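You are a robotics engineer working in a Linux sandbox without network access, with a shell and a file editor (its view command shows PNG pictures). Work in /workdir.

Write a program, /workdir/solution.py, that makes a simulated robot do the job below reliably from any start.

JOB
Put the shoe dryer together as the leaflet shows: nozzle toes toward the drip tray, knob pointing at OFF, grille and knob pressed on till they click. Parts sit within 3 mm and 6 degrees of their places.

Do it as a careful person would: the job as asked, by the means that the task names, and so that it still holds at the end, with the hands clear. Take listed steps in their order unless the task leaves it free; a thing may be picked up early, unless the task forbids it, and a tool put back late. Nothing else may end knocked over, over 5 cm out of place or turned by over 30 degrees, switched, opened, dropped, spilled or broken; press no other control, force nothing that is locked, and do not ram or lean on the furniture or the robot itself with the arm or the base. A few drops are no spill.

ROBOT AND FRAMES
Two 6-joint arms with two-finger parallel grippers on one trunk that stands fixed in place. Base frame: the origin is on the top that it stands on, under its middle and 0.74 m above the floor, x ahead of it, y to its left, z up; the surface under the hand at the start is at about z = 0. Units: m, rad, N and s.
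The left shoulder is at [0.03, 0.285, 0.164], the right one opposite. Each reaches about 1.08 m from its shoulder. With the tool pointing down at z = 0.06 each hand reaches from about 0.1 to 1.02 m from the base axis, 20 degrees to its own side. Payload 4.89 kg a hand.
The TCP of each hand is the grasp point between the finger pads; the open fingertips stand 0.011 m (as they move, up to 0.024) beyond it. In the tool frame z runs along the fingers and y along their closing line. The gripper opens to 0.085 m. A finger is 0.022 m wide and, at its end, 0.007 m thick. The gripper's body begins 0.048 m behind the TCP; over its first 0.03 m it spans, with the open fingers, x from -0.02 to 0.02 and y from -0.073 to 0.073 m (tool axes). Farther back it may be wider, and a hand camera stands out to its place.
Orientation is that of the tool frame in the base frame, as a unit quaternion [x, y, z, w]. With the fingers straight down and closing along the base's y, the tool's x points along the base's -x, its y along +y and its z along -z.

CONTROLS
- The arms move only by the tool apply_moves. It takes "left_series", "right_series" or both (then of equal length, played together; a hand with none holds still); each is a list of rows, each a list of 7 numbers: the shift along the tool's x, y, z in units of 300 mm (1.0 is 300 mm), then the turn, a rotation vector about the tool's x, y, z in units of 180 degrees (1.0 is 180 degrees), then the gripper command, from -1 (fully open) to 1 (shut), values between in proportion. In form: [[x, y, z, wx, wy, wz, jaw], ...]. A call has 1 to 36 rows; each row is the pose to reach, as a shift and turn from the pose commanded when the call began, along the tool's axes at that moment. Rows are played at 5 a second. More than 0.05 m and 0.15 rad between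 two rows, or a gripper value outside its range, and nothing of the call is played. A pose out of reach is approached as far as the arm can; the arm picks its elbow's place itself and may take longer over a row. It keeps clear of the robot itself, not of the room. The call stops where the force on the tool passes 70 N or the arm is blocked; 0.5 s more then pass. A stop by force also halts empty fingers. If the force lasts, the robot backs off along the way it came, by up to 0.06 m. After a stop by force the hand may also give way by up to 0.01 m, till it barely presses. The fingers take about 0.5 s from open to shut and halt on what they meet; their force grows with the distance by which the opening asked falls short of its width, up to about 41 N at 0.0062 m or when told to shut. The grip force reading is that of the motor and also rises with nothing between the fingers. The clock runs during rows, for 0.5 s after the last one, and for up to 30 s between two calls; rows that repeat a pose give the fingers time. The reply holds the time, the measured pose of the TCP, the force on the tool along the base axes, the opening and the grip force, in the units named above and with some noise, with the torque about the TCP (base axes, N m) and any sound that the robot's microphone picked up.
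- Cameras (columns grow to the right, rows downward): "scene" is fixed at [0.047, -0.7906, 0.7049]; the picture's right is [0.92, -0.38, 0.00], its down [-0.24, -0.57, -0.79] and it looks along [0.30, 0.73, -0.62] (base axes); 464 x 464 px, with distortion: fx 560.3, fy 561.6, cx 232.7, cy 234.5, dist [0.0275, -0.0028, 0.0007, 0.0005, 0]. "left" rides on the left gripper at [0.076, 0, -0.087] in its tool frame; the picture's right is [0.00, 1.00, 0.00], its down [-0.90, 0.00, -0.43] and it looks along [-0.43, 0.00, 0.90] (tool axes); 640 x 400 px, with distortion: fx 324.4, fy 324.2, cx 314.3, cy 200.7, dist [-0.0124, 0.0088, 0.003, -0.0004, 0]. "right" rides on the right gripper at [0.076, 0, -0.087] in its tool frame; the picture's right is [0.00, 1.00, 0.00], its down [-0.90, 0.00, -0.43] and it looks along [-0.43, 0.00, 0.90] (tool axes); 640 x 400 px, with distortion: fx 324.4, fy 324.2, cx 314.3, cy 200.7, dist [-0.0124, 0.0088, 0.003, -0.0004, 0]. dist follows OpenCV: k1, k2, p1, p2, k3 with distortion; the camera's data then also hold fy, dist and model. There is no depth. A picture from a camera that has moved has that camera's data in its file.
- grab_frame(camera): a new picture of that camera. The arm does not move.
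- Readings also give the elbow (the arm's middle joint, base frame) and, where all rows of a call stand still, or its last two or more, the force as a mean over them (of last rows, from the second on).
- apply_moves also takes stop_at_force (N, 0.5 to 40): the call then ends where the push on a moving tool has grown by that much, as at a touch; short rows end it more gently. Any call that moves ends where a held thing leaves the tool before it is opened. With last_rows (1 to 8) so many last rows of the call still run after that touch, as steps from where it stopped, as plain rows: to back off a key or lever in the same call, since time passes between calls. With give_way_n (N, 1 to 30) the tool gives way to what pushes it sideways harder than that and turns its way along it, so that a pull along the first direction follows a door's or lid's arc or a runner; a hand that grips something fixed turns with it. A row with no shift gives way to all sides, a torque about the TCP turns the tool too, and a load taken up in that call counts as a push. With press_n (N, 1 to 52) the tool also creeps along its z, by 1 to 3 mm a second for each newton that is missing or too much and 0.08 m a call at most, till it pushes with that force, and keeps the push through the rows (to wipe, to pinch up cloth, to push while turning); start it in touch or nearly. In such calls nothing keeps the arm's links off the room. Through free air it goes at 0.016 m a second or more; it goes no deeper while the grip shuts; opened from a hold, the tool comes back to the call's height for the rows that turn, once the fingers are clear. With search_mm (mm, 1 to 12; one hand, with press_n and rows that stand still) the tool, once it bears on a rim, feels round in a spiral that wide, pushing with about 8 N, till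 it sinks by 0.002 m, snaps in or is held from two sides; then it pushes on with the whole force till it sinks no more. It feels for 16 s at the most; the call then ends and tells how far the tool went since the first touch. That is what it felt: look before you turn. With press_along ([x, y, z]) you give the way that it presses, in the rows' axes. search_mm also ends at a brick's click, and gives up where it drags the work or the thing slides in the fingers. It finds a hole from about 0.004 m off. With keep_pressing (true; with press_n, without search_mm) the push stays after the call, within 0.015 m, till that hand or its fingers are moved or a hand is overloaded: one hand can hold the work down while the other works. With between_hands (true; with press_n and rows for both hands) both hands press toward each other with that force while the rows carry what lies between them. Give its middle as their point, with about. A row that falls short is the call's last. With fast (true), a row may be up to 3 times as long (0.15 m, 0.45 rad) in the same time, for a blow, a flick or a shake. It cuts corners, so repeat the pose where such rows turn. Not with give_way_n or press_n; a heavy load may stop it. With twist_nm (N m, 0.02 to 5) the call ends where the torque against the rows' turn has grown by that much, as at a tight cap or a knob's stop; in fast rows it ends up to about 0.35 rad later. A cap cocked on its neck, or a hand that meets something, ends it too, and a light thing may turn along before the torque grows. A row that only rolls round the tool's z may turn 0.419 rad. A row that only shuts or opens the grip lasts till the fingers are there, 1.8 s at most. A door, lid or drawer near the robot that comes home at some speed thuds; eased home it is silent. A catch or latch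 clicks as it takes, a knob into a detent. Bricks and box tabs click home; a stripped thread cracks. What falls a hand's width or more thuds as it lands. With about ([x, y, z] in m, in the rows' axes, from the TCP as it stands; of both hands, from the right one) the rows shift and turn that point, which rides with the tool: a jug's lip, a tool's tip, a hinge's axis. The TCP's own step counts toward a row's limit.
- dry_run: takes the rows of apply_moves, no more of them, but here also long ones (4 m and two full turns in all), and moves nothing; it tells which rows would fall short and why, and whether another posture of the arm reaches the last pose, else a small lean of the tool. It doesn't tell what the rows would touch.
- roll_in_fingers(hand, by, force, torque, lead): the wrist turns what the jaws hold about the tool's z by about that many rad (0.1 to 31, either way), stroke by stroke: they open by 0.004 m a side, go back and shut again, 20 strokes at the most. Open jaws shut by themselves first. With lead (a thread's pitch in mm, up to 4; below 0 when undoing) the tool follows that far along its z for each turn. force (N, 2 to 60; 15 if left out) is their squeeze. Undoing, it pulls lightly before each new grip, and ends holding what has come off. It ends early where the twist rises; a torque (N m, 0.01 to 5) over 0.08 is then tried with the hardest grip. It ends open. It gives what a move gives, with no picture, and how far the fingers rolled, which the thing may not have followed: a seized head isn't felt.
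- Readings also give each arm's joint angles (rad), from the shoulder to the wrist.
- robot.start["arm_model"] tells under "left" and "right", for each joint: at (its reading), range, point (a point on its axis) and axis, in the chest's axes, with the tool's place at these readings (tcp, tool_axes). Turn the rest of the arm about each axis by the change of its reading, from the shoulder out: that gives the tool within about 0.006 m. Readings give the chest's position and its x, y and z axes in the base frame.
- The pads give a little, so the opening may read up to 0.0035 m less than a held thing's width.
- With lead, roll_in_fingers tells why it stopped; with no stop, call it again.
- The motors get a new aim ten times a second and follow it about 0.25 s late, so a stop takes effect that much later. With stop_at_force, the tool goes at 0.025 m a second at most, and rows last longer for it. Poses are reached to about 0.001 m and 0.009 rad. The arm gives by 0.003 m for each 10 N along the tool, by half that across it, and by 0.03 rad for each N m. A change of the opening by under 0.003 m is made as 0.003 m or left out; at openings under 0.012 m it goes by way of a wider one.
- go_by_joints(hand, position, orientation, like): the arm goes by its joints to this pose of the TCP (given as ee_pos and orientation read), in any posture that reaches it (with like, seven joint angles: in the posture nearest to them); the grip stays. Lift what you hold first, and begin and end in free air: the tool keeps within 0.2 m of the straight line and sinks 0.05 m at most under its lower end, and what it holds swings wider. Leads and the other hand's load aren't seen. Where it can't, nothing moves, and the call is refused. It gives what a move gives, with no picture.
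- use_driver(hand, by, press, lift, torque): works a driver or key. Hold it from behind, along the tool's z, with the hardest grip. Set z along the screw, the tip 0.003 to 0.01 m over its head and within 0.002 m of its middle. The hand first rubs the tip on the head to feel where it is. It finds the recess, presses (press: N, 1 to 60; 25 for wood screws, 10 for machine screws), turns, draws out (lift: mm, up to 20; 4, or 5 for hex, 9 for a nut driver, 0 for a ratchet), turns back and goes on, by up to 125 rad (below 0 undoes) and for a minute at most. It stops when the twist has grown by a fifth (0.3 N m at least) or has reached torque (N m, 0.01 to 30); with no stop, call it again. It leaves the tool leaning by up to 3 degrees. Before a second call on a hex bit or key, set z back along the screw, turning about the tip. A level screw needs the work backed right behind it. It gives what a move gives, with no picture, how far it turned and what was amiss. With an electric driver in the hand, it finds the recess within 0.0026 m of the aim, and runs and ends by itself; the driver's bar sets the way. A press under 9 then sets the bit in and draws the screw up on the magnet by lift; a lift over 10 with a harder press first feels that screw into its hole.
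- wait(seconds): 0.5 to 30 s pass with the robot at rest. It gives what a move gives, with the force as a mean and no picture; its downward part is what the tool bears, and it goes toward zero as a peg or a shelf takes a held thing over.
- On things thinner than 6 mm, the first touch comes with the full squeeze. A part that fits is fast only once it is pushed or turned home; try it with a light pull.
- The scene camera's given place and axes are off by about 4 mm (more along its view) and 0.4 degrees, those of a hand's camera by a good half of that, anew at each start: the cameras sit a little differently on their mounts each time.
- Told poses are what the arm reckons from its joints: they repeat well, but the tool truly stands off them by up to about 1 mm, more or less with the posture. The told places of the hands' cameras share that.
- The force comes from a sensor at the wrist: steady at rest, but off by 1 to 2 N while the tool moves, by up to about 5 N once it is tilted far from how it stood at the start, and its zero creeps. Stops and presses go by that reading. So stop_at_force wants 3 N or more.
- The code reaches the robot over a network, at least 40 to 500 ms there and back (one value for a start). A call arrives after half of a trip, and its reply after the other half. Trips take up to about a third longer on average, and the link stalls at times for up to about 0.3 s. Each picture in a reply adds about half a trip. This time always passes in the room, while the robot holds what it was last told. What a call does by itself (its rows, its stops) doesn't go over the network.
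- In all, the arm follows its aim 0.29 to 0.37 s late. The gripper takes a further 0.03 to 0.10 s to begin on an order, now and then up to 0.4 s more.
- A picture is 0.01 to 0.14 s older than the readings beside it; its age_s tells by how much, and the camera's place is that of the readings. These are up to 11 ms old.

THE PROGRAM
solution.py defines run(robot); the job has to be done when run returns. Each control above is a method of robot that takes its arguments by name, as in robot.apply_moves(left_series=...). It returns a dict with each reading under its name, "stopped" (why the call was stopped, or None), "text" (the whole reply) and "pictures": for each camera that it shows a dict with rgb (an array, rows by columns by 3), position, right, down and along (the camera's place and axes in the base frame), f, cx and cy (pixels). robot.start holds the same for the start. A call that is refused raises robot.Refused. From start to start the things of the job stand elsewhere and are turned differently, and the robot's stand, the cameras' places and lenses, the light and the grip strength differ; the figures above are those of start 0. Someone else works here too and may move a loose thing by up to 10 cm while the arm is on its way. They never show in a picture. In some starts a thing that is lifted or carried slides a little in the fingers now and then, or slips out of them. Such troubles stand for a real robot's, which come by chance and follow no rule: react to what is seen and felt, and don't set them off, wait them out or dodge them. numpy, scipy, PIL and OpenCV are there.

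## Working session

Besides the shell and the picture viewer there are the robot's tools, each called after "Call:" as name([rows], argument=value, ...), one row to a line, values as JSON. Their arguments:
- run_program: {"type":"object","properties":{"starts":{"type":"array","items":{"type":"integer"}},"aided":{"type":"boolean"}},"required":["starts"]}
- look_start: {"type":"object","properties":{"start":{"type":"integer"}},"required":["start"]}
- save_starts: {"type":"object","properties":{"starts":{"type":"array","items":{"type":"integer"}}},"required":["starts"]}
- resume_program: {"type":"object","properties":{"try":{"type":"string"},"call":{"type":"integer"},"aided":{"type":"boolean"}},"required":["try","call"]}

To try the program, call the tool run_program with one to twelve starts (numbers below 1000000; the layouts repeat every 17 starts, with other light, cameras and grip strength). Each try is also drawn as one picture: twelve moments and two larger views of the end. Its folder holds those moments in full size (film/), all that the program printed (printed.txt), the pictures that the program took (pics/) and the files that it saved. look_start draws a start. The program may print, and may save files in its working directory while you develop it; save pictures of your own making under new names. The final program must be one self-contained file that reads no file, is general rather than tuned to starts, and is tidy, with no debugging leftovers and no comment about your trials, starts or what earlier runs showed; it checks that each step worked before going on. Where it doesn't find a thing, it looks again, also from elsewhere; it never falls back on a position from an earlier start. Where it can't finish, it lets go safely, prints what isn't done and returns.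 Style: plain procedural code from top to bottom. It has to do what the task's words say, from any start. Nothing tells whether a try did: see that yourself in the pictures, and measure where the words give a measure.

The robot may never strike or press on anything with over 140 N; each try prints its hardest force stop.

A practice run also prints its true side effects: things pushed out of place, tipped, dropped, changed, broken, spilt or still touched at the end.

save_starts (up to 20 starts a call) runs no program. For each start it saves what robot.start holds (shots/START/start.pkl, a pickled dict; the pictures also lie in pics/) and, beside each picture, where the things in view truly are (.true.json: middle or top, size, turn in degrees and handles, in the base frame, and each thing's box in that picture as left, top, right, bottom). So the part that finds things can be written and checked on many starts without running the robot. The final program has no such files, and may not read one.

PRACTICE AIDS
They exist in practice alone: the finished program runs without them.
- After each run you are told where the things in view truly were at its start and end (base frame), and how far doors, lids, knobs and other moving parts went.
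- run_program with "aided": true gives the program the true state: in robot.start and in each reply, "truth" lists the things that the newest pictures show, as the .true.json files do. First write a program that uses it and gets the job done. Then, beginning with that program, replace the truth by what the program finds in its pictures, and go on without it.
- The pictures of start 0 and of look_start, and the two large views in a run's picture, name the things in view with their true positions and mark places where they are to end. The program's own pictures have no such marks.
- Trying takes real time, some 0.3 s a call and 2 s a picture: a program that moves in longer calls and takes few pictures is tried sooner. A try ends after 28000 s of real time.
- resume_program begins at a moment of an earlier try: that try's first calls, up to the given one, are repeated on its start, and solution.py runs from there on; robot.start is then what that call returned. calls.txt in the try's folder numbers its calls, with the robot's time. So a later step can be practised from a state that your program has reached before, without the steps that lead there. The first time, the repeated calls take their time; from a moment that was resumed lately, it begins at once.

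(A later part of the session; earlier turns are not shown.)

```bash
cd /workdir; cat dev/p6_look.py; cat dev/lg.sh; cat dev/x_tumble.py
```

```text
# ---------------------------------------------------------------- getting about

def route(hand, goal, other_arm):
    blocks, load = obstacles() + [CLUTTER], load_balls(hand)

    def room_at(joints):
        return clearance(hand, joints, blocks, opening_now(hand), load, other_arm)

    return find_path(hand, model_joints(hand), goal, room_at, 0.015) or find_path(hand, model_joints(hand), goal, room_at, 0.005)


def park(hand):
    """Takes the arm to the first waiting posture that it can get to."""
    for joints, _ in parks_for(hand):
        path = route(hand, joints, whole_arm(OTHER[hand]))
        if path:
            follow(hand, path)
            state["parked"].add(hand)
            return


def can_sink(hand, tool, rise):
    """Asks the robot whether the tool can come down from so far above a pose."""
    rows = rows_for(hand, way_down(tool, rise, 0, 0.015), tool_now(hand))
    return "fall short" not in state["robot"].dry_run(**{hand + "_series": rows})["text"]


def go(hand, tool, rise=0.0, insist=True, fetching=None):
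    """Brings the tool so far above a pose, with the way down to it free; the other arm makes way.

    Tells whether there was a way. Unless it is to insist, it gives up where the other arm would have to dodge.
    fetching holds the balls, in the tool frame, of a part that the hand is to lift from down there.
    """
    other, column = OTHER[hand], column_joints(hand, tool, np.linspace(rise, 0, 4))[0]
    load = load_balls(hand)
    if np.isnan(column).any() or clearance(hand, column[0], obstacles() + [CLUTTER], opening_now(hand), load)[0] < 0:
        return False
    load = fetching if load is None else load
    if load is not None:
        load = np.array([np.c_[carry(pose, load[:, :3]), load[:, 3]] for pose in arm_shape(hand, column)[0]])
    for _ in range(2):
        choices = [(None, whole_arm(other))] * (other in state["parked"]) + parks_for(other)[:None if insist else 1]
        gaps = [min(arm_gap(hand, column, balls, load).min(), 0.02) for _, balls in choices]
        for k in np.argsort(-np.array(gaps), kind="stable")[:4]:
            joints, balls = choices[k]
            dodge = gaps[k] > 0.002 and (joints is None or route(other, joints, whole_arm(hand)))
            path = dodge and route(hand, column[0], balls)
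            if path:
                if joints is not None:
                    follow(other, dodge)
                state["parked"] = {other}
                follow(hand, path)
                return not rise or can_sink(hand, tool, rise)
        if not insist or max(gaps, default=0) <= 0.002:
            break
        park(hand)
    return False


def go_over(hand, tool, rise, aim, fetching=None):
    """Brings the tool so far above a pose; where there is no way, that pose is left out of further plans."""
    if not go(hand, tool, rise, fetching=fetching):
        state["balks"][hand].append(tool)
        raise Trouble(f"no way to {aim}")


def rise_clear(hand):
    """Lifts the hand until it and its load are clear of the things below."""
    tool, load = tool_now(hand), load_balls(hand)
    heights = np.arange(0, 0.2, 0.02)
    room = clearance(hand, column_joints(hand, tool, heights)[0], obstacles() + [CLUTTER], opening_now(hand), load)
    height = heights[np.argmax(np.minimum(room, 0.012))]
    if height:
        play(hand, way_down(tool, 0, height, 0.01), stop_at_force=12)


# ---------------------------------------------------------------- looking

COUNTS = {"tray": 1, "nozzle": 2, "wheel": 1, "filter": 1, "grille": 1, "tube": 4, "knob": 1}

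# Places of the left camera, where it looks and the hand's heading; the right camera takes their mirror images.
SURVEYS = [
    [((0.42, 0.3, 0.46), (0.42, 0.37), 0), ((0.45, 0.08, 0.46), (0.47, 0.05), 0), ((0.24, 0.04, 0.42), (0.16, 0.06), 0),
     ((0.26, 0.16, 0.4), (0.13, 0.26), -30), ((0.32, 0.27, 0.44), (0.25, 0.42), 0), ((0.32, 0.52, 0.44), (0.25, 0.5), 0)],
    [((0.5, 0.3, 0.42), (0.6, 0.38), 0), ((0.36, 0.2, 0.4), (0.42, 0.12), 40), ((0.3, -0.1, 0.4), (0.3, -0.2), 0),
     ((0.14, -0.14, 0.4), (0.03, -0.2), 20), ((0.3, -0.3, 0.4), (0.16, -0.45), 30), ((0.38, 0.35, 0.38), (0.36, 0.5), -20)]]


def look(hand, eye, target, yaw):
    """A view from the eye toward the target, or None where the arm can't get there."""
    if hand not in state["held"] and state["jaw"][hand] > -1 and clearance(hand, joints_now(hand), obstacles(), FULL_OPEN)[0] > 0:
        set_jaws(hand, FULL_OPEN)
    along = unit(np.subtract(target, eye))
    for heading_now in np.radians(yaw + np.array([0, 25, -25])):
        camera = shift(*eye)
        right = unit(np.cross([np.cos(heading_now), np.sin(heading_now), 0], along))
        camera[:3, :3] = np.c_[right, np.cross(along, right), along]
        try:
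            if go(hand, camera @ inverse(state["told mount"][hand]), insist=False):
                return take_view(hand)
        except Trouble as trouble:
            print(trouble)
            break
    return None


def survey(places):
    views = [look(hand, eye * MIRROR[hand], np.r_[target, 0] * MIRROR[hand], yaw * MIRROR[hand][1])
             for hand in HANDS for eye, target, yaw in places]
    return [view for view in views if view]


def look_around(point, distance, ways, enough, hands=HANDS):
    """Views of a point from several of the ways (heading, slant), each by the first hand that gets there."""
    views, hands = [], sorted(hands, key=lambda hand: (hand in state["held"], hand in state["parked"]))
    for yaw, slant in ways:
        ahead = np.array([np.cos(np.radians(yaw)), np.sin(np.radians(yaw)), 0])
        eye = point + distance * (UP * np.cos(np.radians(slant)) - ahead * np.sin(np.radians(slant)))
        for hand in hands if len(views) < enough else ():
            view = look(hand, eye, point + 0.02 * ahead, yaw)
            if view:
                views.append(view)
                break
    return views


def move_body(pose):
    """Takes note of the body's pose; the parts that sit in it go along."""
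    for thing in state["things"]:
        if thing.get("seat") is not None:
            thing["pose"] = pose @ inverse(state["body"]["pose"]) @ thing["pose"]
    state["body"]["pose"] = pose


def recheck(views, *skipped):
    """Looks whether the things that the views show still stand where they did. Those that don't are lost."""
    for thing in things_but(*skipped):
        if thing.get("seat") is None:
            fit = fit_thing(views, thing["kind"], thing["pose"], things_but(thing), (7, 4, 3))
            if fit["seen"] > 0.6 and fit["worth"] < 0.4:
                lose(thing)
            elif fit["seen"] > 0.6 and fit["worth"] > 0.75 and thing is not state["body"]:
                thing["pose"] = fit["pose"]


def forget(part):
    state["things"] = [thing for thing in state["things"] if thing is not part]


def lose(thing):
    """Takes note that a thing is no longer where it was, and has to be looked for there."""
    state["lost"].append(middle(thing))
    if thing["pose"][2, 3] > 0.03 and np.linalg.norm(middle(thing)[:2] - state["body"]["pose"][:2, 3]) < 0.25:
        state["doubt"] = True
    if thing["kind"] in COUNTS:
        forget(thing)
    else:
        thing["lost"] = True


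def missing():
    kinds = [thing["kind"] for thing in state["things"] if not thing.get("lost")]
    return [kind for kind, count in {"body": 1, "leaflet": 1, **COUNTS}.items() for _ in range(count - kinds.count(kind))]


def find_large(views, least):
    """Looks in the views for the body and the leaflet, if they are missing."""
    for kind in ("body", "leaflet"):
        if kind in missing() and (kind == "body" or "body" not in missing()):
            if kind == "body":
                found = detect(views, colour_votes(views, []), "body", 1, [], least)
            else:
                found = detect_leaflet(views, state["body"], least)
            if found and kind not in state:
                state[kind] = found[0]
                state["things"].append(found[0])
            elif found:
                if kind == "body":
                    move_body(found[0]["pose"])
                state[kind].update(pose=found[0]["pose"], lost=False)


def find_parts(views, least):
    """Looks in the views for the parts that are missing."""
    kinds = [kind for kind in COUNTS if kind in missing()]
    votes = colour_votes(views, things_but()) if kinds else None
    for kind in kinds:
        bar = least + 0.08 * (KINDS[kind][0] == "dark") - 0.05 * (kind == "filter")
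        state["things"] += detect(views, votes, kind, missing().count(kind), things_but(), bar)


def examine(part, views, least):
    """Looks closely at where a part is thought to be, and takes note of it as it lies; tells whether it is there.

    Where the close views show no better pose, the part has to be worth the least as it was thought to lie.
    """
    forget(part)
    kind, place, first = part["kind"], middle(part), chance.uniform(-25, 25)
    close = look_around(place, 0.25, [(first, 0)] + [(first + yaw, 30) for yaw in (90, -90, 180, 0, 45, -45, 135, -135)], 3)
    far = [view for view in views[::-1] if in_sight(view, place[None], things_but()).any()]
    views += close
    found = detect_closely((close + far)[:3], kind, part["pose"], things_but())
    if found["worth"] < 0.72 or overlaps(found, things_but(), 0.004):
        found = best_fit(views, kind, part["pose"], things_but(), False)
        if found["worth"] < least or overlaps(found, things_but()):
            return False
    state["things"].append(found)
    return True


def explore():
    """Finds the table's edges and all things on it, and calibrates both hand cameras on the way."""
    for hand in HANDS:
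        make_view(hand, state["reading"]["pictures"][hand])
    reach = np.max([(balls[:, :2] + balls[:, 3:]).max(0) for balls in map(whole_arm, HANDS)], 0)
    state.update({"far wall": max(0.69, reach[0] + 0.012), "left wall": max(0.54, reach[1] + 0.012), "right edge": 0.66})
    for hand in HANDS:
        tool = tool_now(hand)
        glide(hand, shift(z=max(0.34 - tool[2, 3], 0)) @ tool)
    views = []
    for places in SURVEYS:
        if "leaflet" not in state:
            views += survey(places)
            measure_table(views, [])
            find_large(views, 0.4)
    if "body" not in state:
        raise Trouble("the dryer body was not found")
    if "leaflet" in state:
        state["unknown"] = []
    body = state["body"]
    for hand in HANDS:
        views += look_around(body["pose"][:3, 3] + 0.06 * UP, 0.26, ((0, 0), (90, 15), (180, 25), (-90, 15)), 4, [hand])
        pose, agreement = calibrate(hand, [view for view in views if view["hand"] == hand], body["pose"], things_but(body))
        if agreement < 0.8:
            print(f"the {hand} camera's views of the body agree poorly")
        body["pose"] = pose
        state["calibrated"].add(hand)
    recheck(views)
    measure_table(views, things_but())
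    find_parts(views, 0.6)
    recheck(views)
    if missing():
        views += survey(SURVEYS[1])
        find_parts(views, 0.52)
    for part in things_but():
        if part["kind"] in COUNTS and (part["worth"] < 0.8 or not stands_on_table(part["pose"])):
            examine(part, views, 0.6)
#!/bin/bash
# lg.sh RUN FROM TO [exclude-regex]
awk -v a=$2 -v b=$3 '{n=substr($0,2,4); gsub(/[^0-9 ]/,"",n); split(n,p," "); if (p[1]+0>=a && p[1]+0<=b) print}' /workdir/runs/$1/log.txt | grep -v "${4:-hold_at\|view }" | sed 's/fill_seat\///; s/stopped in row//; s/the force on the tool changed by as.*//; s/(\(left\|right\) hand)://; s/stop_at_force/saf/; s/  */ /g; s/, /,/g' | cut -c1-${W:-170}

# ---- experiment: parts are laid over on purpose and then stood up again
_rng = np.random.default_rng()
def _lay(part, up_of, tilts):
    grips, options = grips_on(part, tilts), []
    for hand in HANDS:
        found = []
        for grip in picks(hand, part, grips, obstacles(part)):
            up = up_of(grip)
            if up is None: continue
            rest = resting(part['kind'], up); tool = rest @ grip['tool']
            if tool[2, 2] < -0.25: found.append(dict(grip, rest=rest))
        options += sorted(found, key=lambda o: -o['score'] + 0.01 * (o['rest'] @ o['tool'])[2, 2])[:8]
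    plan = plan_setting_down(part, options, lambda pose: True)
    if not plan: print('LAY no plan', part['kind']); return False
    take(part, plan)
    try: set_down(plan['hand'], plan['goal'])
    except Trouble as e: print('LAY', e); recover()
    return True
def _toward(deg, side=0):
    def f(grip):
        z, y = grip['tool'][:3, 2], grip['tool'][:3, 1]
        back = -unit(z * [1, 1, 0])
        if np.linalg.norm(back) < .5: return None
        a = np.radians(deg)
        return tuple(unit(back * np.sin(a) + UP * np.cos(a) + side * y))
    return f
def _restore(kind, number, which):
    chain = []
    for _ in range(7):
        try:
            parts = [t for t in things_but() if t['kind'] == kind]
            bad = [t for t in parts if not stands_on_table(t['pose'])]
            if kind in missing(): chain.append('lost'); recover(); continue
            if not bad: chain.append('OK'); break
            part = bad[0]; chain.append('%.0f' % np.degrees(np.arccos(part['pose'][2, 2])))
            h = plan_help(part, seat_pose(number))
            if not h: chain.append('STUCK'); break
            if 'way' in h[1]: chain.append('drag'); drag(*h)
            else:
                chain.append('(w%.0f t%d ->%.0f)' % (h[1]['width'] * 1000, h[1]['tilt'], np.degrees(np.arccos(min(1, h[1]['goal'][2, 2])))))
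                take(*h); set_down(h[1]['hand'], h[1]['goal'])
        except Trouble as e:
            chain.append('[%s]' % e); recover()
    print('CHAIN', kind, *chain)
def assemble():
    def one(kind): 
        c = [t for t in things_but() if t['kind'] == kind and stands_on_table(t['pose'])]
        return c[_rng.integers(len(c))] if c else None
    steps = [('nozzle', 9, _toward(60, .9)), ('knob', 2, None), ('nozzle', 9, _toward(60, -.9)), ('tray', 4, _toward(122)), ('nozzle', 9, _toward(80)), ('drag', 0, 0)]
    for kind, number, f in steps:
        try:
            if kind == 'drag':
                for kind in _rng.choice(['knob', 'filter', 'wheel', 'grille', 'tray'], 2, replace=False):
                    part = one(kind); plan = plan_drag(part); before = part['pose'].copy()
                    if plan:
                        drag(part, plan); after = [t for t in things_but() if t['kind'] == kind][0]['pose']
                        print('DRAGGED', kind, plan['way'].round(3), (after - before)[:3, 3].round(3), after[2, 2].round(2))
                continue
            part = one(kind)
            if not part: continue
            if kind == 'knob':
                for up in ((1, 0, 0), (0, 0, -1)):
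                    part = [t for t in things_but() if t['kind'] == kind][0]
                    plan = plan_move(part, [up], lambda pose: True)
                    if plan: take(part, plan); set_down(plan['hand'], plan['goal'])
            else: _lay(part, f, TILTS)
        except Trouble as e:
            print('X', e); recover()
        if kind != 'drag': _restore(kind, number, 0)
```

```bash
cd /workdir; grep -n "LAY\|CHAIN\|force on\|blocked\|passes\|N\b" runs/027_start4/log.txt | cut -c1-200 | grep -v "changed by" | head -60; cat runs/027_start4/printed.txt | tail -40; ls runs/027_start4
```

```text
96:[ 68  157.0]      r _lay/set_down/glide 20 {'stop_at_force': 3} [386.1, -299.2, 61.7] F [-3.3, 0.3, 1.7] T [0.11, -0.39, 0.18] w 0.0412 STOP stopped in row 7 (right hand): the force on the tool cha
124:[ 94  222.8]      r _restore/set_down/glide 23 {'stop_at_force': 3} [366.3, -304.9, 57.5] F [-3.2, -0.7, 2.1] T [0.18, -0.43, 0.04] w 0.0396 STOP stopped in row 11 (right hand): the force on the t
136:[104  243.7] PRINT CHAIN nozzle 114 (w39 t-45 ->15) OK
156:[121  290.0]      r put_away/set_down/glide 23 {'stop_at_force': 3} [435.7, -516.0, 26.8] F [-3.7, -0.7, 2.4] T [0.15, -0.58, -0.05] w 0.0308 STOP stopped in row 10 (right hand): the force on the 
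167:[130  313.1] PRINT CHAIN knob OK
183:[146  351.1]      r _lay/set_down/glide 20 {'stop_at_force': 3} [386.3, -298.2, 62.1] F [-3.2, 0.3, 2.3] T [0.12, -0.45, 0.23] w 0.0412 STOP stopped in row 6 (right hand): the force on the tool ch
211:[172  413.1]      r _restore/set_down/glide 23 {'stop_at_force': 3} [570.7, -350.0, 55.0] F [-1.6, -2.0, 0.8] T [0.05, -0.08, -0.22] w 0.0392 STOP stopped in row 10 (right hand): the force on the 
235:[182  437.9] PRINT CHAIN nozzle 136 (w39 t-45 ->20) OK
253:[200  483.3]      l _lay/set_down/glide 23 {'stop_at_force': 3} [575.9, 318.8, 119.5] F [0.9, 2.8, 0.9] T [-0.18, 0.03, -0.01] w 0.0028 STOP stopped in row 10 (left hand): the force on the tool ch
257:[204  493.3]      l look_around/look/set_jaws 2  [660.4, 293.6, 196.7] F [12.73, 8.78, -17.17] T [-4.96, -0.69, 3.94] w 0.0272 STOP stopped in row 1 (left hand): the force on the tool passed its l
266:[206  500.4]      l look/go/follow 17  [701.6, 356.2, 167.8] F [29.2, 34.3, 30.0] T [-1.48, 3.13, -1.05] w 0.0379 STOP stopped in row 2 (left hand): the force on the tool passed its limit at 140 N
267:[206  500.4]  ! go the left arm was stopped on its way: stopped in row 2 (left hand): the force on the tool passed its limit at 140 N (the readings are from after the stop); the commanded pose is 
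268:[206  500.4] PRINT the left arm was stopped on its way: stopped in row 2 (left hand): the force on the tool passed its limit at 140 N (the readings are from after the stop); the commanded pose is 
286:[207  501.9]      l look/go/follow 16  [701.4, 364.6, 184.4] F [35.2, 12.7, 10.9] T [-0.42, 3.13, 0.41] w 0.0672 STOP stopped in row 2 (left hand): the force on the tool passed its limit at 140 N 
287:[207  501.9]  ! go the left arm was stopped on its way: stopped in row 2 (left hand): the force on the tool passed its limit at 140 N (the readings are from after the stop); the commanded pose is 
288:[207  501.9] PRINT the left arm was stopped on its way: stopped in row 2 (left hand): the force on the tool passed its limit at 140 N (the readings are from after the stop); the commanded pose is 
411:[247  651.0] PRINT CHAIN tray 80 (w21 t-15 ->90) [the tray has moved] 79 (w21 t-15 ->90) [the tray is not in the fingers] OK
428:[264  700.2]      r _lay/set_down/glide 23 {'stop_at_force': 3} [550.5, -338.8, 56.1] F [-0.5, -0.1, 0.1] T [0.01, -0.02, 0.01] w 0.0412 STOP stopped in row 10 (right hand): the force on the tool 
468:[290  766.8]      r _restore/set_down/glide 23 {'stop_at_force': 3} [570.7, -354.6, 36.8] F [-0.9, -1.5, 0.8] T [0.15, -0.07, -0.11] w 0.0364 STOP stopped in row 10 (right hand): the force on the 
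492:[300  788.3] PRINT CHAIN nozzle 114 (w36 t45 ->20) OK
500:[308  814.8]      l drag/glide 12 {'stop_at_force': 3} [156.8, -147.5, 49.9] F [-1.1, -0.3, 0.7] T [0.06, -0.15, -0.01] w 0.0125 STOP stopped in row 10 (left hand): the force on the tool changed b
[244] CHAIN nozzle 114 (w39 t-45 ->15) OK
[271] X no way to set the knob down
[313] CHAIN knob OK
[438] CHAIN nozzle 136 (w39 t-45 ->20) OK
[500] the left arm was stopped on its way: stopped in row 2 (left hand): the force on the tool passed its limit at 140 N (the readings are from after the stop); the commanded pose is now the measured one
[502] the left arm was stopped on its way: stopped in row 2 (left hand): the force on the tool passed its limit at 140 N (the readings are from after the stop); the commanded pose is now the measured one
[651] CHAIN tray 80 (w21 t-15 ->90) [the tray has moved] 79 (w21 t-15 ->90) [the tray is not in the fingers] OK
[788] CHAIN nozzle 114 (w36 t45 ->20) OK
[842] DRAGGED wheel [-0.015  0.026  0.   ] [-0.013  0.023 -0.   ] 1.0
[896] DRAGGED grille [0.03 0.   0.  ] [ 0.019 -0.005 -0.   ] 1.0
[906] Not done: filter, wheel, knob, grille, tray, tube, tube, tube, tube, nozzle, nozzle
pecks {} views 81 calls 338 real 608 cpu 134
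calls.txt
film
film.png
log.txt
pics
printed.txt
rec.pkl
solution.py
```

```bash
cd /workdir; cat dev/p7_job.py
```

```text
# ---------------------------------------------------------------- handling parts

# The seats in the leaflet's order: the kind of part, its place in the body's frame, how far above
# that place it enters, and the number of the seat whose part carries it.
SEATS = [("filter", (-0.07, 0, 0.022), 0.038, None), ("wheel", (0, 0, 0.022), 0.038, None),
         ("knob", (0.07, -0.01, 0.06), 0.011, None), ("grille", (0, 0, 0.054), 0.007, None),
         ("tray", (0, -0.089, 0.014), 0.011, None),
         ("tube", (0.12, 0, 0.06), 0.02, None), ("tube", (-0.12, 0, 0.06), 0.02, None),
         ("tube", (0.12, 0, 0.135), 0.02, 5), ("tube", (-0.12, 0, 0.135), 0.02, 6),
         ("nozzle", (0.12, 0, 0.21), 0.02, 7), ("nozzle", (-0.12, 0, 0.21), 0.02, 8)]
CLICKING = ("knob", "grille")


def part_in(number):
    return next((thing for thing in state["things"] if thing.get("seat") == number), None)


def next_seat():
    return next((number for number in range(len(SEATS)) if not part_in(number)), len(SEATS))


def seat_pose(number):
    """Where the part of this seat belongs: in the body, or on the tube that carries it."""
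    _, place, _, carrier = SEATS[number]
    pose = state["body"]["pose"] @ shift(*place)
    if carrier is not None and part_in(carrier):
        pose[:2, 3] = carry(part_in(carrier)["pose"], [0, 0, 0.075])[:2]
    return pose


def nearest_alike(kind, seat, pose):
    """The seat, turned into that one of its equal poses which lies nearest to the given pose."""
    angle = heading(inverse(seat) @ pose)
    period = 360 if kind == "knob" else KINDS[kind][1]
    return seat @ turn("z", period * round(angle / period) if period else angle)


def foot(kind, pose):
    """The corners of a part's underside."""
    _, _, half_x, half_y, *_ = BULK[kind][0]
    return carry(pose, ring(half_x, half_y, 0) if KINDS[kind][1] else circle(half_x, 0, facets=4))


def held_pose(hand):
    return tool_now(hand) @ state["held"][hand]["in hand"]


def check_hold(hand):
    """Raises Trouble, with the part noted as lost, if it is no longer between the fingers."""
    part = state["held"].get(hand)
    if part and not max(part["width"] - 0.006, 0.0012) < opening_now(hand) < part["width"] + 0.008:
        part["pose"] = held_pose(hand)
        del state["held"][hand]
        lose(part)
        raise Trouble(f"the {part['kind']} is not in the fingers")


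def close_up(view):
    """The view in the tool's frame, with nothing held taken to hide anything."""
    return dict(view, tool=np.eye(4), load=[])


def swung(part, pose, angle):
    """A pose in the fingers, turned about the line between the pads."""
    pad = shift(z=tip_reach(part["width"]) - 0.004)
    return pad @ turn("y", angle) @ inverse(pad) @ pose


def fit_held_blue(part, view, slides=(0,), swings=(0,)):
    """Fits a blue part in the fingers by its blue alone, which leaves out the edges of whatever lies behind it.

    The fits start from its known pose after each of the slides and swings; the first one is preferred.
    """
    is_tray, (red, _, blue) = part["kind"] == "tray", np.moveaxis(view["image"], -1, 0)
    blueness = cv2.GaussianBlur(blue - red if is_tray else 80 * np.log((blue + 8) / (red + 8)), (0, 0), 0.7)
    view = dict(view, image=np.clip(100 + blueness[..., None] * np.float32([-0.5, 0, 0.5]), 0, None))
    model, known = NEAR_MODELS[part["kind"]], part["in hand"]
    fits = [] if is_tray else [fit_model([view], model, known, (0.0005, 0.0003, 0.0002, 1e-6, 0.002, 0.003), (), (5, 3))]
    fits += [fit_model([view], model, shift(z=slide) @ swung(part, known, swing), (0.003, 0.0003, 0.006, 1e-6, 0.08, 0.003),
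                       (), (30, 16, 8, 4, 3)) for slide in slides for swing in swings]
    return max(fits, key=lambda fit: fit["support"] + (0.04 if is_tray else 0.12) * (fit is fits[0]))


def note_grip(hand):
    """Measures where the part sits in the fingers while it still stands, and keeps that view to compare with.

    Tells whether the part shows there as it should.
    """
    part, view = state["held"][hand], close_up(take_view(hand))
    model, pose = MODELS[part["kind"]], part["in hand"]
    if part["kind"] == "tray":
        check = fit_held_blue(part, view)
        pose = shift((check["pose"][0, 3] - pose[0, 3]) * (check["support"] > 0.5)) @ pose
    else:
        fit = fit_model([view], model, pose, (0.0001, 0.0001, 1e-6, 0.0005, 1e-6, 0.001))
        loose = fit_model([view], model, pose, (0.003, 0.0001, 1e-6, 1e-6, 1e-6, 0.001), (), (24, 12, 5, 3))
        shifted = loose["support"] > fit["support"] + 0.3 and abs(loose["pose"][0, 3] - fit["pose"][0, 3]) > 0.003
        pose = (loose if shifted else fit)["pose"]
        check = fit_model([view], model, pose, (0.001, 0.001, 0.001, 0.01, 0.01, 0.02))
    part["in hand"] = aim_pointer([view], pose, ()) if part["kind"] == "knob" and is_upright(part["pose"]) else pose
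    part["as gripped"] = part["in hand"], view
    return check["seen"] < 0.2 or check["support"] > 0.33


def come_over(part, plan, opening):
    """Brings the hand over the part and looks at it once more; gives the tool pose to come down to."""
    hand, kind = plan["hand"], part["kind"]
    set_jaws(hand, opening)
    go_over(hand, part["pose"] @ plan["tool"], RISE, f"the {kind}", part_balls(kind, inverse(plan["tool"])))
    view = take_view(hand)
    recheck([view], part)
    raised = is_upright(part["pose"]) and part["pose"][2, 3] > 0.008
    fit = fit_thing([view], kind, part["pose"], things_but(part), spread=(0.002, 0.002, 0.0002, 0.005, 0.005, 0.03) if raised else None)
    if fit["seen"] > 0.3 and fit["support"] < 0.5:
        lose(part)
        raise Trouble(f"the {kind} is not where it was")
    if fit["seen"] > 0.3:
        moved = np.linalg.norm(foot(kind, fit["pose"]) - foot(kind, part["pose"]), axis=1).max()
        part["pose"] = fit["pose"]
        if moved > 0.007:
            raise Trouble(f"the {kind} has moved")
    if state["lost"]:
        raise Trouble("something has been moved")
    tool = part["pose"] @ plan["tool"]
    glide(hand, above(tool, RISE - 0.015))
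    return tool


def take(part, plan):
    """Grips the part and lifts it."""
    hand, kind = plan["hand"], part["kind"]
    tool = come_over(part, plan, plan["opening"])
    if play(hand, way_down(tool, RISE - 0.015, 0.004, 0.005), stop_at_force=6) or glide(hand, tool, 0.002, stop_at_force=6):
        if not stands_on_table(part["pose"]):
            state["balks"][hand].append(tool)
        lose(part)
        raise Trouble(f"the fingers met something on their way down to the {kind}")
    set_jaws(hand, 0)
    hold = inverse(tool_now(hand)) @ part["pose"]
    part.update({"in hand": shift(y=(inverse(plan["tool"])[1, 3] - hold[1, 3])) @ hold, "width": plan["width"], "seat": None})
    state["held"][hand] = part
    check_hold(hand)
    if not note_grip(hand) and stands_on_table(part["pose"]):
        give_up_grip(hand, tool, f"the {kind} is not in the fingers as it should be")
    start = tool_now(hand)
    stopped = play(hand, way_down(start, 0, 0.012 if stands_on_table(part["pose"]) else 0.04, 0.004), stop_at_force=12)
    check_hold(hand)
    if stopped:
        glide(hand, start, 0.004, stop_at_force=20)
        give_up_grip(hand, tool, f"the {kind} does not come up")
    glide(hand, above(start, RISE), 0.025)
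    check_hold(hand)


def let_go(hand, back=0.0):
    """Opens the fingers a little, draws them so far back and lifts the hand clear."""
    part = state["held"][hand]
    part["pose"] = held_pose(hand)
    del state["held"][hand], part["as gripped"]
    set_jaws(hand, min(part["width"] + 0.012, FULL_OPEN))
    if back:
        glide(hand, tool_now(hand) @ shift(z=-back), 0.004)
    start = tool_now(hand)
    play(hand, [above(start, height) for height in (0.003, 0.008, 0.015, 0.025, 0.04, 0.065, 0.095, RISE, RISE)])


def give_up_grip(hand, tool, reason):
    """Leaves the gripped part where it is, to be looked at afresh and taken in another way."""
    part = state["held"][hand]
    let_go(hand)
    state["balks"][hand].append(tool)
    lose(part)
    raise Trouble(reason)


def slip_in_view(part, view):
    """The pose in the fingers at which the edges that the part had at the grip meet those in this view, and how well.

    The pose that is known so far is kept unless another one is clearly better.
    """
    gripped, first_view = part["as gripped"]
    first, now = (edge_profiles(dict(first_view, image=one["image"]), MODELS[part["kind"]], gripped, (), span)
                  for one, span in ((first_view, 3), (view, 60)))
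    rows = np.arange(len(first["merit"]))
    best = np.argmax((first["merit"] + 0.5 * first["sharp"]) / (1 + (first["offsets"] / 2) ** 2), 1)
    stir = first["slope"] @ np.array([[0, 0, 0.001, 0, 0, 0], difference(swung(part, gripped, 1), gripped)]).T
    weights = np.minimum(np.linalg.norm(stir, axis=1) / 1.5, 1) ** 2 * (first["sharp"][rows, best] > 0.5)
    offsets = np.arange(-60, 60.1, 0.25)
    shown = np.array([(np.minimum(sharp / 0.5, 1)[:, None] * np.exp(-((places[:, None] - offsets) / 0.85) ** 2)).max(0)
                      for places, sharp in zip(now["offsets"], now["sharp"])])

    def agreement(poses, asides):
        points = first["local"] @ np.swapaxes(poses[:, :3, :3], 1, 2) + poses[:, None, :3, 3]
        places = ((project(first_view, points)[0] - first["pixels"]) * first["normal"]).sum(-1) + first["offsets"][rows, best]
        columns = (np.clip((places + aside * first["slope"][:, 0] + 60.125) * 4, 0, len(offsets) - 1).astype(int) for aside in asides)
        return np.array([shown[rows, column] @ weights for column in columns]) / max(weights.sum(), 1)

    asides, slides, swings = np.arange(-0.003, 0.0031, 0.00025), np.arange(-0.011, 0.021, 0.00025), np.arange(-12, 12.1, 0.5)
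    turned = np.array([swung(part, gripped, swing) for swing in swings])
    poses = np.array([shift(z=slide) @ turned for slide in slides])
    scores = agreement(poses.reshape(-1, 4, 4), asides).reshape(len(asides), len(slides), len(swings))
    scores -= 50 * np.abs(asides)[:, None, None] + 4 * np.abs(slides)[:, None] + 0.012 * np.abs(swings)
    aside, slide, swing = np.unravel_index(scores.argmax(), scores.shape)
    moved = agreement(part["in hand"][None], [0])[0, 0] < 0.65 * scores.max()
    return {"pose": shift(asides[aside]) @ poses[slide, swing] if moved else part["in hand"], "support": scores.max()}


def measure_held(hand, view):
    """Finds whether the part has slid, swung or turned between the pads."""
    part, near = state["held"][hand], close_up(view)
    kind = part["kind"]
    if kind == "tray":
        fit = fit_held_blue(part, near, (0,), (0, 8, -8, 16, -16, 24, -24))
    elif kind == "nozzle":
        fit = fit_held_blue(part, near, (0, 0.004, -0.004, 0.008, -0.008, 0.012, -0.012, -0.016), (0, 5, -5))
    else:
        fit = slip_in_view(part, near)
    if fit["support"] < {"tray": 0.65, "nozzle": 0.4}.get(kind, 0.3):
        raise Trouble(f"the {kind} can't be made out in the fingers")
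    part["in hand"] = aim_pointer([near], fit["pose"], ()) if kind == "knob" else fit["pose"]
    view["load"] = [{"kind": kind, "pose": view["tool"] @ part["in hand"]}]
    if abs(difference(part["in hand"], part["as gripped"][0])[4]) > np.radians(6 if kind in NEAR_MODELS else 3.5):
        raise Trouble(f"the {kind} has swung in the fingers")


def measure_body(views):
    """Finds the body afresh in close views."""
    body = state["body"]
    fit = fit_model(views, MODELS["body"], body["pose"], (0.0002, 0.0002, 1e-6, 1e-6, 1e-6, 0.0005), things_but(body), (8, 5, 3))
    loose = fit_model(views, MODELS["body"], body["pose"], STANDING, things_but(body), (16, 10, 5, 3))
    if loose["support"] > fit["support"] + (0.14 if fit["support"] > 0.7 else 0.02):
        fit = loose
    if fit["support"] < 0.55:
        lose(body)
        raise Trouble("the dryer body is not where it was")
    move_body(fit["pose"])


def fit_seated(views, part):
    """Fits a part where it belongs in its seat, but for the play that it has there."""
    seat = nearest_alike(part["kind"], state["body"]["pose"] @ shift(*SEATS[part["seat"]][1]), part["pose"])
    return fit_model(views, MODELS[part["kind"]], seat, (0.0001, 0.0001, 1e-6, 1e-6, 1e-6, 0.002), things_but(part), (7, 4, 3))


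def sight(hand, number):
    """Looks at the held part, the body and the tube that carries the seat; gives the seat's pose."""
    kind, _, _, carrier = SEATS[number]
    view = take_view(hand)
    measure_held(hand, view)
    measure_body([view])
    if carrier is not None:
        part_in(carrier)["pose"] = fit_seated([view], part_in(carrier))["pose"]
    return nearest_alike(kind, seat_pose(number), held_pose(hand))


def hold_at(hand, goal):
    """Brings the held part straight to a pose."""
    part = state["held"][hand]
    stopped = glide(hand, goal @ inverse(part["in hand"]), 0.012)
    check_hold(hand)
    if stopped:
        raise Trouble(f"the {part['kind']} met something: {stopped}")


def wrench_now(hand):
    reading = state["reading"]
    return np.r_[reading.get(hand + "_mean force", reading[hand + "_ft_force"]), reading[hand + "_ft_torque"]]


def press(hand, force, rows, **options):
    """Presses the held part straight down; tells whether it clicked."""
    tool = tool_now(hand)
    play(hand, [tool] * rows, press_n=force, press_along=[float(x) for x in -tool[2, :3]], **options)
    check_hold(hand)
    return any(sound in str(state["reading"].get("heard")) for sound in ("snap", "click"))


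def way_off_rim(hand, load):
    """A small level shift that takes the held part off the rim that it bears on with this load.

    A chamfer shows the way by its push. Where the tray lies flat on the rim, the torque tells which end or side does.
    """
    if np.linalg.norm(load[:2]) > 1.3 or state["held"][hand]["kind"] != "tray":
        return 0.0008 * unit(load[:2]) * (np.linalg.norm(load[:2]) > 1.0)
    touch = tool_now(hand)[:3, 3] + np.array([-load[4], load[3], 0]) / load[2]
    touch = carry(inverse(held_pose(hand)), touch)[:2]
    return held_pose(hand)[:2, :2] @ (np.sign(touch) * [-0.0012, -0.0007] * (np.abs(touch) > [0.06, 0.008]))


def feel_in(hand, seat, entry):
    """Lowers the held part into its seat, peck by peck if it meets the rim, and pushes it home; tells whether it is."""
    kind = state["held"][hand]["kind"]
    hanging, load, slack = wrench_now(hand), np.zeros(6), 0.0035 if kind in CLICKING else 0.0025

    def heights():
        return foot(kind, held_pose(hand))[:, 2] - seat[2, 3]

    for last_resort in [False] * 4 + [True, False]:
        if load[2] > 2 and heights().min() < entry - 0.005 and kind != "tray":
            clicked = press(hand, 12, 4)
        elif load[2] > 2 and last_resort:
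            clicked = press(hand, 10, 4, search_mm=4)
        else:
            if load[2] > 2:
                aside, tool = way_off_rim(hand, load), tool_now(hand)
                if not aside.any():
                    continue
                play(hand, [shift(z=0.004) @ tool] + [shift(*aside, 0.004) @ tool] * 2)
            glide(hand, shift(z=-max(heights().mean() + 0.002, 0.002)) @ tool_now(hand), 0.002, stop_at_force=3.5)
            clicked = press(hand, 6, 4)
        load = wrench_now(hand) - hanging
        if kind in ("tray", "knob"):
            measure_held(hand, take_view(hand))
        if kind == "knob" and not clicked and abs(heading(inverse(seat) @ held_pose(hand))) > 2.5:
            break
        if clicked or heights().mean() < slack and np.ptp(heights()) < 0.006:
            if kind in CLICKING:
                return clicked or press(hand, 26, 10) or press(hand, 36, 8)
            press(hand, 8 if kind == "tray" else 15, 5)
            if heights().mean() < -0.016 or (wrench_now(hand) - hanging)[2] < 3:
                state["doubt"] = True
                raise Trouble(f"nothing bears the {kind} in its place")
            return True
    return False


def insert(hand, number):
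    """Lines the held part up over its seat by sight, and brings it home by feel."""
    kind, _, entry, _ = SEATS[number]
    seat = sight(hand, number)
    for _ in range(3):
        hold_at(hand, shift(z=entry + 0.014) @ seat)
        seat = sight(hand, number)
        for above in (0.008, 0.003):
            hold_at(hand, shift(z=entry + above) @ seat)
        if feel_in(hand, seat, entry):
            return
        glide(hand, shift(z=seat[2, 3] + entry + 0.025 - held_pose(hand)[2, 3]) @ tool_now(hand), 0.003, stop_at_force=10)
        check_hold(hand)
        seat = sight(hand, number)
    raise Trouble(f"the {kind} does not go in")


def confirm(part):
    """Looks how a part lies that has just been left on the table."""
    if not examine(part, [], 0.7):
        lose(part)
        raise Trouble(f"the {part['kind']} has not stayed where it was left")


def set_down(hand, goal):
    """Sets the held part down on the table, at about this pose."""
    part = state["held"][hand]
    tool = goal @ inverse(part["in hand"])
    go_over(hand, tool, RISE, f"set the {part['kind']} down")
    glide(hand, above(tool, RISE - 0.015))
    if not glide(hand, above(tool, 0.012), 0.005, stop_at_force=5):
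        glide(hand, shift(z=-0.022) @ tool, 0.0015, stop_at_force=3)
    check_hold(hand)
    let_go(hand, backing(part["kind"], goal, {"tool": inverse(part["in hand"]), "width": part["width"]}))
    part["pose"] = shift(*(part["pose"] - goal)[:2, 3]) @ landed(part["kind"], goal)
    confirm(part)


def drag(part, plan):
    """Draws a part along the table under the fingertips."""
    hand, tool = plan["hand"], come_over(part, plan, DRAG_OPENING)
    if not play(hand, way_down(tool, RISE - 0.015, 0.012, 0.005), stop_at_force=5):
        glide(hand, shift(z=-0.01) @ tool, 0.002, stop_at_force=3)
    start = tool_now(hand)
    if -0.008 < start[2, 3] - tool[2, 3] < 0.012:
        line = tool_line(start, shift(*plan["way"]) @ start, 0.005)
        free = clearance(hand, joints_for(hand, line), obstacles(part), DRAG_OPENING, None, whole_arm(OTHER[hand])) > -0.004
        play(hand, [start] * 2 + list(line[:np.cumprod(free).sum()]), press_n=5, press_along=(-start[2, :3]).tolist())
        part["pose"] = shift(*(tool_now(hand) - start)[:2, 3]) @ part["pose"]
    play(hand, way_down(tool_now(hand), 0, RISE, 0.02))
    confirm(part)


def put_away(hand):
    """Sets the held part down wherever there is room, upright if the grip allows."""
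    part = state["held"][hand]
    part["pose"] = held_pose(hand)
    grip = {"hand": hand, "tool": inverse(part["in hand"]), "width": part["width"], "score": 0}
    for rest in stand_ups(part, grip) + new_rests(part, grip, KINDS[part["kind"]][2][1:]) + [resting(part["kind"], part["pose"][2, :3])]:
        plan = plan_setting_down(part, [dict(grip, rest=rest)], lambda pose: True)
        if plan:
            return set_down(hand, plan["goal"])
    raise Trouble(f"no room to set the {part['kind']} down")


def fit_at_seat(views, kind, number, near):
    """Fits a part in its seat, part way in, on its rim and cocked; the best fit tells whether it is there, and home."""
    _, place, entry, _ = SEATS[number]
    seat = nearest_alike(kind, state["body"]["pose"] @ shift(*place), near)
    ways = [shift(z=height) for height in np.linspace(0, entry, int(entry / 0.006) + 2)]
    rise = 0.005 if kind == "tray" else 0.0025
    for axis, half in zip("yx", BULK[kind][0][2:4]):
        ways += [shift(z=rise) @ turn(axis, side * np.degrees(rise / half)) for side in (1, -1)]
    others = things_but(part_in(number))
    fits = [fit_thing(views, kind, seat @ way, others, (7, 4, 3), (0.0005, 0.0005, 0.0003, 0.005, 0.005, 0.02)) for way in ways]
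    if kind in ("tube", "nozzle"):
        fits += [fit_thing(views, kind, seat @ way, others, (10, 6, 3), (0.001, 0.001, 0.002, 0.04, 0.04, 0.03)) for way in ways[-4:]]
    fit = max(fits, key=lambda one: one["support"] + 0.06 * (one is fits[0]))
    error = difference(fit["pose"], seat)
    high = (foot(kind, fit["pose"])[:, 2] - seat[2, 3]).max()
    there = fit["support"] > (0.68 if kind == "tray" else 0.42)
    return dict(fit, there=there, home=there and np.linalg.norm(error[:2]) < 0.0027 and high < 0.003 and np.linalg.norm(error[3:]) < 0.08)


def is_seen_home(views, part):
    """Whether the views show the part in its seat; the wheel is known by its colour down in the well."""
    if part["kind"] != "wheel":
        fit = fit_at_seat(views, part["kind"], part["seat"], part["pose"])
        return fit["home"] and fit["seen"] > 0.25
    seat = seat_pose(part["seat"])
    steep = [view for view in views if unit(camera_pose(view)[:3, 3] - seat[:3, 3])[2] > 0.9]
    colours, count = colours_at(steep, carry(seat, circle(0.016, 0.01)))
    return colours[:, COLOURS.index("red")] @ count > 0.4 * max(count.sum(), 8)


def misfit(views, part):
    """Looks whether a part sits right; if not, takes note of that and tells what is to be mended.

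    A part that has clicked is fast, and stays as it is.
    """
    fit = fit_at_seat(views, part["kind"], part["seat"], part["pose"])
    if fit["seen"] > 0.15 and not fit["there"]:
        lose(part)
        return f"the {part['kind']} is not in its place"
    part["askew"] = fit["seen"] > 0.15 and not fit["home"]
    if part["askew"] and part["kind"] not in CLICKING:
        part.update(pose=fit["pose"], seat=None)
        return f"the {part['kind']} does not sit right"
    return None


def find_in_seat(views):
    """Looks whether a missing part has fallen into the seat that is next in turn, or onto it."""
    number = next_seat()
    if number == len(SEATS) or SEATS[number][0] not in missing():
        return
    kind = SEATS[number][0]
    part = {"kind": kind, "pose": seat_pose(number), "seat": number, "worth": 1}
    if kind == "wheel":
        there = is_seen_home(views, part)
    else:
        fit = fit_at_seat(views, kind, number, part["pose"])
        part.update(pose=fit["pose"], seat=number if fit["home"] and kind not in CLICKING else None)
        there = fit["there"] and fit["worth"] > 0.6
    if there:
        state["things"].append(part)


def lies_on_dryer(part):
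    x, y, z = carry(inverse(state["body"]["pose"]), middle(part))
    return abs(x) < 0.165 and -0.125 < y < 0.065 and z > 0.012


def fill_seat(number):
    """Fits a part into the seat, or moves a part so that one can be fitted."""
    kind, _, entry, _ = SEATS[number]
    seat = seat_pose(number)
    parts = [thing for thing in things_but() if thing["kind"] == kind and thing.get("seat") is None]
    parts = [part for part in parts if lies_on_dryer(part)] or parts
    plans = [(plan_fitting(part, seat), part) for part in parts]
    plan, part = max((pair for pair in plans if pair[0]), key=lambda pair: pair[0]["score"], default=(None, None))
    if not plan:
        part, plan = next(filter(None, (plan_help(part, seat) for part in parts)), (None, None))
        if not plan:
            state["balks"] = {hand: [] for hand in HANDS}
            for part in parts:
                lose(part)
            raise Trouble(f"no {kind} is within reach")
        if "way" in plan:
            return drag(part, plan)
        take(part, plan)
        return set_down(plan["hand"], plan["goal"])
    take(part, plan)
    hand = plan["hand"]
    height = max(entry + 0.04, RISE - seat[2, 3])
    go_over(hand, seat_pose(number) @ inverse(seat) @ plan["goal"] @ inverse(part["in hand"]), height, f"the seat of the {kind}")
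    insert(hand, number)
    let_go(hand)
    part.update(seat=number, pose=nearest_alike(kind, seat_pose(number), part["pose"]))
    views = [take_view(hand)]
    measure_body(views)
    if not is_seen_home(views, part):
        state["doubt"] = True
        if kind == "wheel":
            lose(part)
        raise Trouble(f"the {kind} is not seen in its seat")


def inspect():
    """Looks the dryer over from several sides; raises Trouble if a part is not as it should be."""
    body = state["body"]
    top = max(middle(thing)[2] for thing in state["things"] if thing is body or thing.get("seat") is not None)
    ways = [((heading(body["pose"]) + angle + 180) % 360 - 180, 35) for angle in (90, 140, 40, -90, -140, -40, 180, 0)]
    views = look_around(body["pose"][:3, 3] + top / 2 * UP, 0.3 + top / 3, ways, 3)
    measure_body(views)
    state["doubt"] = False
    buried = [seat[3] for number, seat in enumerate(SEATS) if part_in(number)]
    faults = [misfit(views, part_in(number)) for number, seat in enumerate(SEATS)
              if part_in(number) and number not in buried and seat[0] != "wheel"]
    if any(faults):
        raise Trouble("; ".join(filter(None, faults)))


def find_tumbled(views, kind, barren):
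    """Looks in the views for signs of a missing part, however it lies, and examines these."""
    for part in detect(views, colour_votes(views, things_but()), kind, 1, things_but(), 0.45):
        if all(np.linalg.norm(middle(part) - place) > 0.03 for place in barren):
            if examine(part, views, 0.75):
                return
            barren.append(middle(part))
    for _ in range(2):
        part = {"kind": kind, "pose": detect_roughly(views, kind, things_but(), barren)}
        if part["pose"] is None or examine(part, views, 0.75):
            return
        barren.append(middle(part))


def find_lost():
    """Looks for whatever is missing: first about where it was last, then all over the table."""
    views, barren = [], {kind: [] for kind in COUNTS}
    spots = [np.r_[spot[:2], 0.03] for spot in state["lost"][-2:]]
    rounds = [lambda spot=spot: look_around(spot, 0.38, ((0, 0), (90, 20), (-90, 20), (180, 20), (0, 25)), 3) for spot in spots]
    for more, least in [(more, 0.65) for more in rounds] + [(lambda: survey(SURVEYS[0]), 0.6), (lambda: survey(SURVEYS[1]), 0.52)]:
        if missing():
            views += more()
            recheck(views)
            find_large(views, least)
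            find_in_seat(views)
            for kind in [kind for kind in missing() if kind in COUNTS]:
                find_tumbled(views, kind, barren[kind])


def recover():
    """Gets the hands free and clear after trouble, finds what has been lost and settles doubts about the dryer."""
    for hand in HANDS:
        try:
            check_hold(hand)
        except Trouble as trouble:
            print(trouble)
        if hand not in state["held"] and state["jaw"][hand] > 0.99:
            set_jaws(hand, opening_now(hand) + 0.012)
        rise_clear(hand)
    find_lost()
    state["lost"] = []
    for hand in list(state["held"]):
        put_away(hand)
    if state["doubt"]:
        inspect()


def assemble():
    """Fills the seats in their order, then looks the whole over; goes back to whatever is not right."""
    troubles, unsettled = np.zeros(len(SEATS) + 1), True
    while troubles.max() < 18:
        number = next_seat()
        try:
            if unsettled:
                unsettled = False
                recover()
            elif number < len(SEATS):
                troubles[number] += 0.5
                fill_seat(number)
            else:
                return inspect()
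        except (Trouble, state["robot"].Refused) as trouble:
            print(trouble)
            troubles[number] += 1
            unsettled = True


def leave():
    """Lets go of whatever is held, without dropping it, and takes both hands out of the way."""
    for hand in list(state["held"]):
        try:
            put_away(hand)
        except Trouble:
            if hand in state["held"]:
                glide(hand, shift(z=-tool_now(hand)[2, 3]) @ tool_now(hand), 0.004, stop_at_force=4)
                let_go(hand)
    for hand in sorted(HANDS, key=lambda hand: hand in state["parked"]):
        rise_clear(hand)
        park(hand)


def run(robot):
    state.clear()
    state.update({"robot": robot, "reading": robot.start, "jaw": {hand: -1.0 for hand in HANDS}, "mount": {}, "told mount": {},
                  "calibrated": set(), "table tint": {}, "things": [], "held": {}, "lost": [], "doubt": False, "parked": set(),
                  "balks": {hand: [] for hand in HANDS}, "unknown": [block(shift(0.7, 0.02), 0.27, 0.36, 0, 0.275)]})
    for stage in (explore, assemble, leave):
        try:
            if stage is not assemble or "body" in state:
                stage()
        except (Trouble, robot.Refused) as trouble:
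            print(trouble)
    undone = [seat[0] for number, seat in enumerate(SEATS) if not part_in(number) or part_in(number).get("askew")]
    print("Not done: " + ", ".join(undone) if undone else "The shoe dryer is put together.")
```

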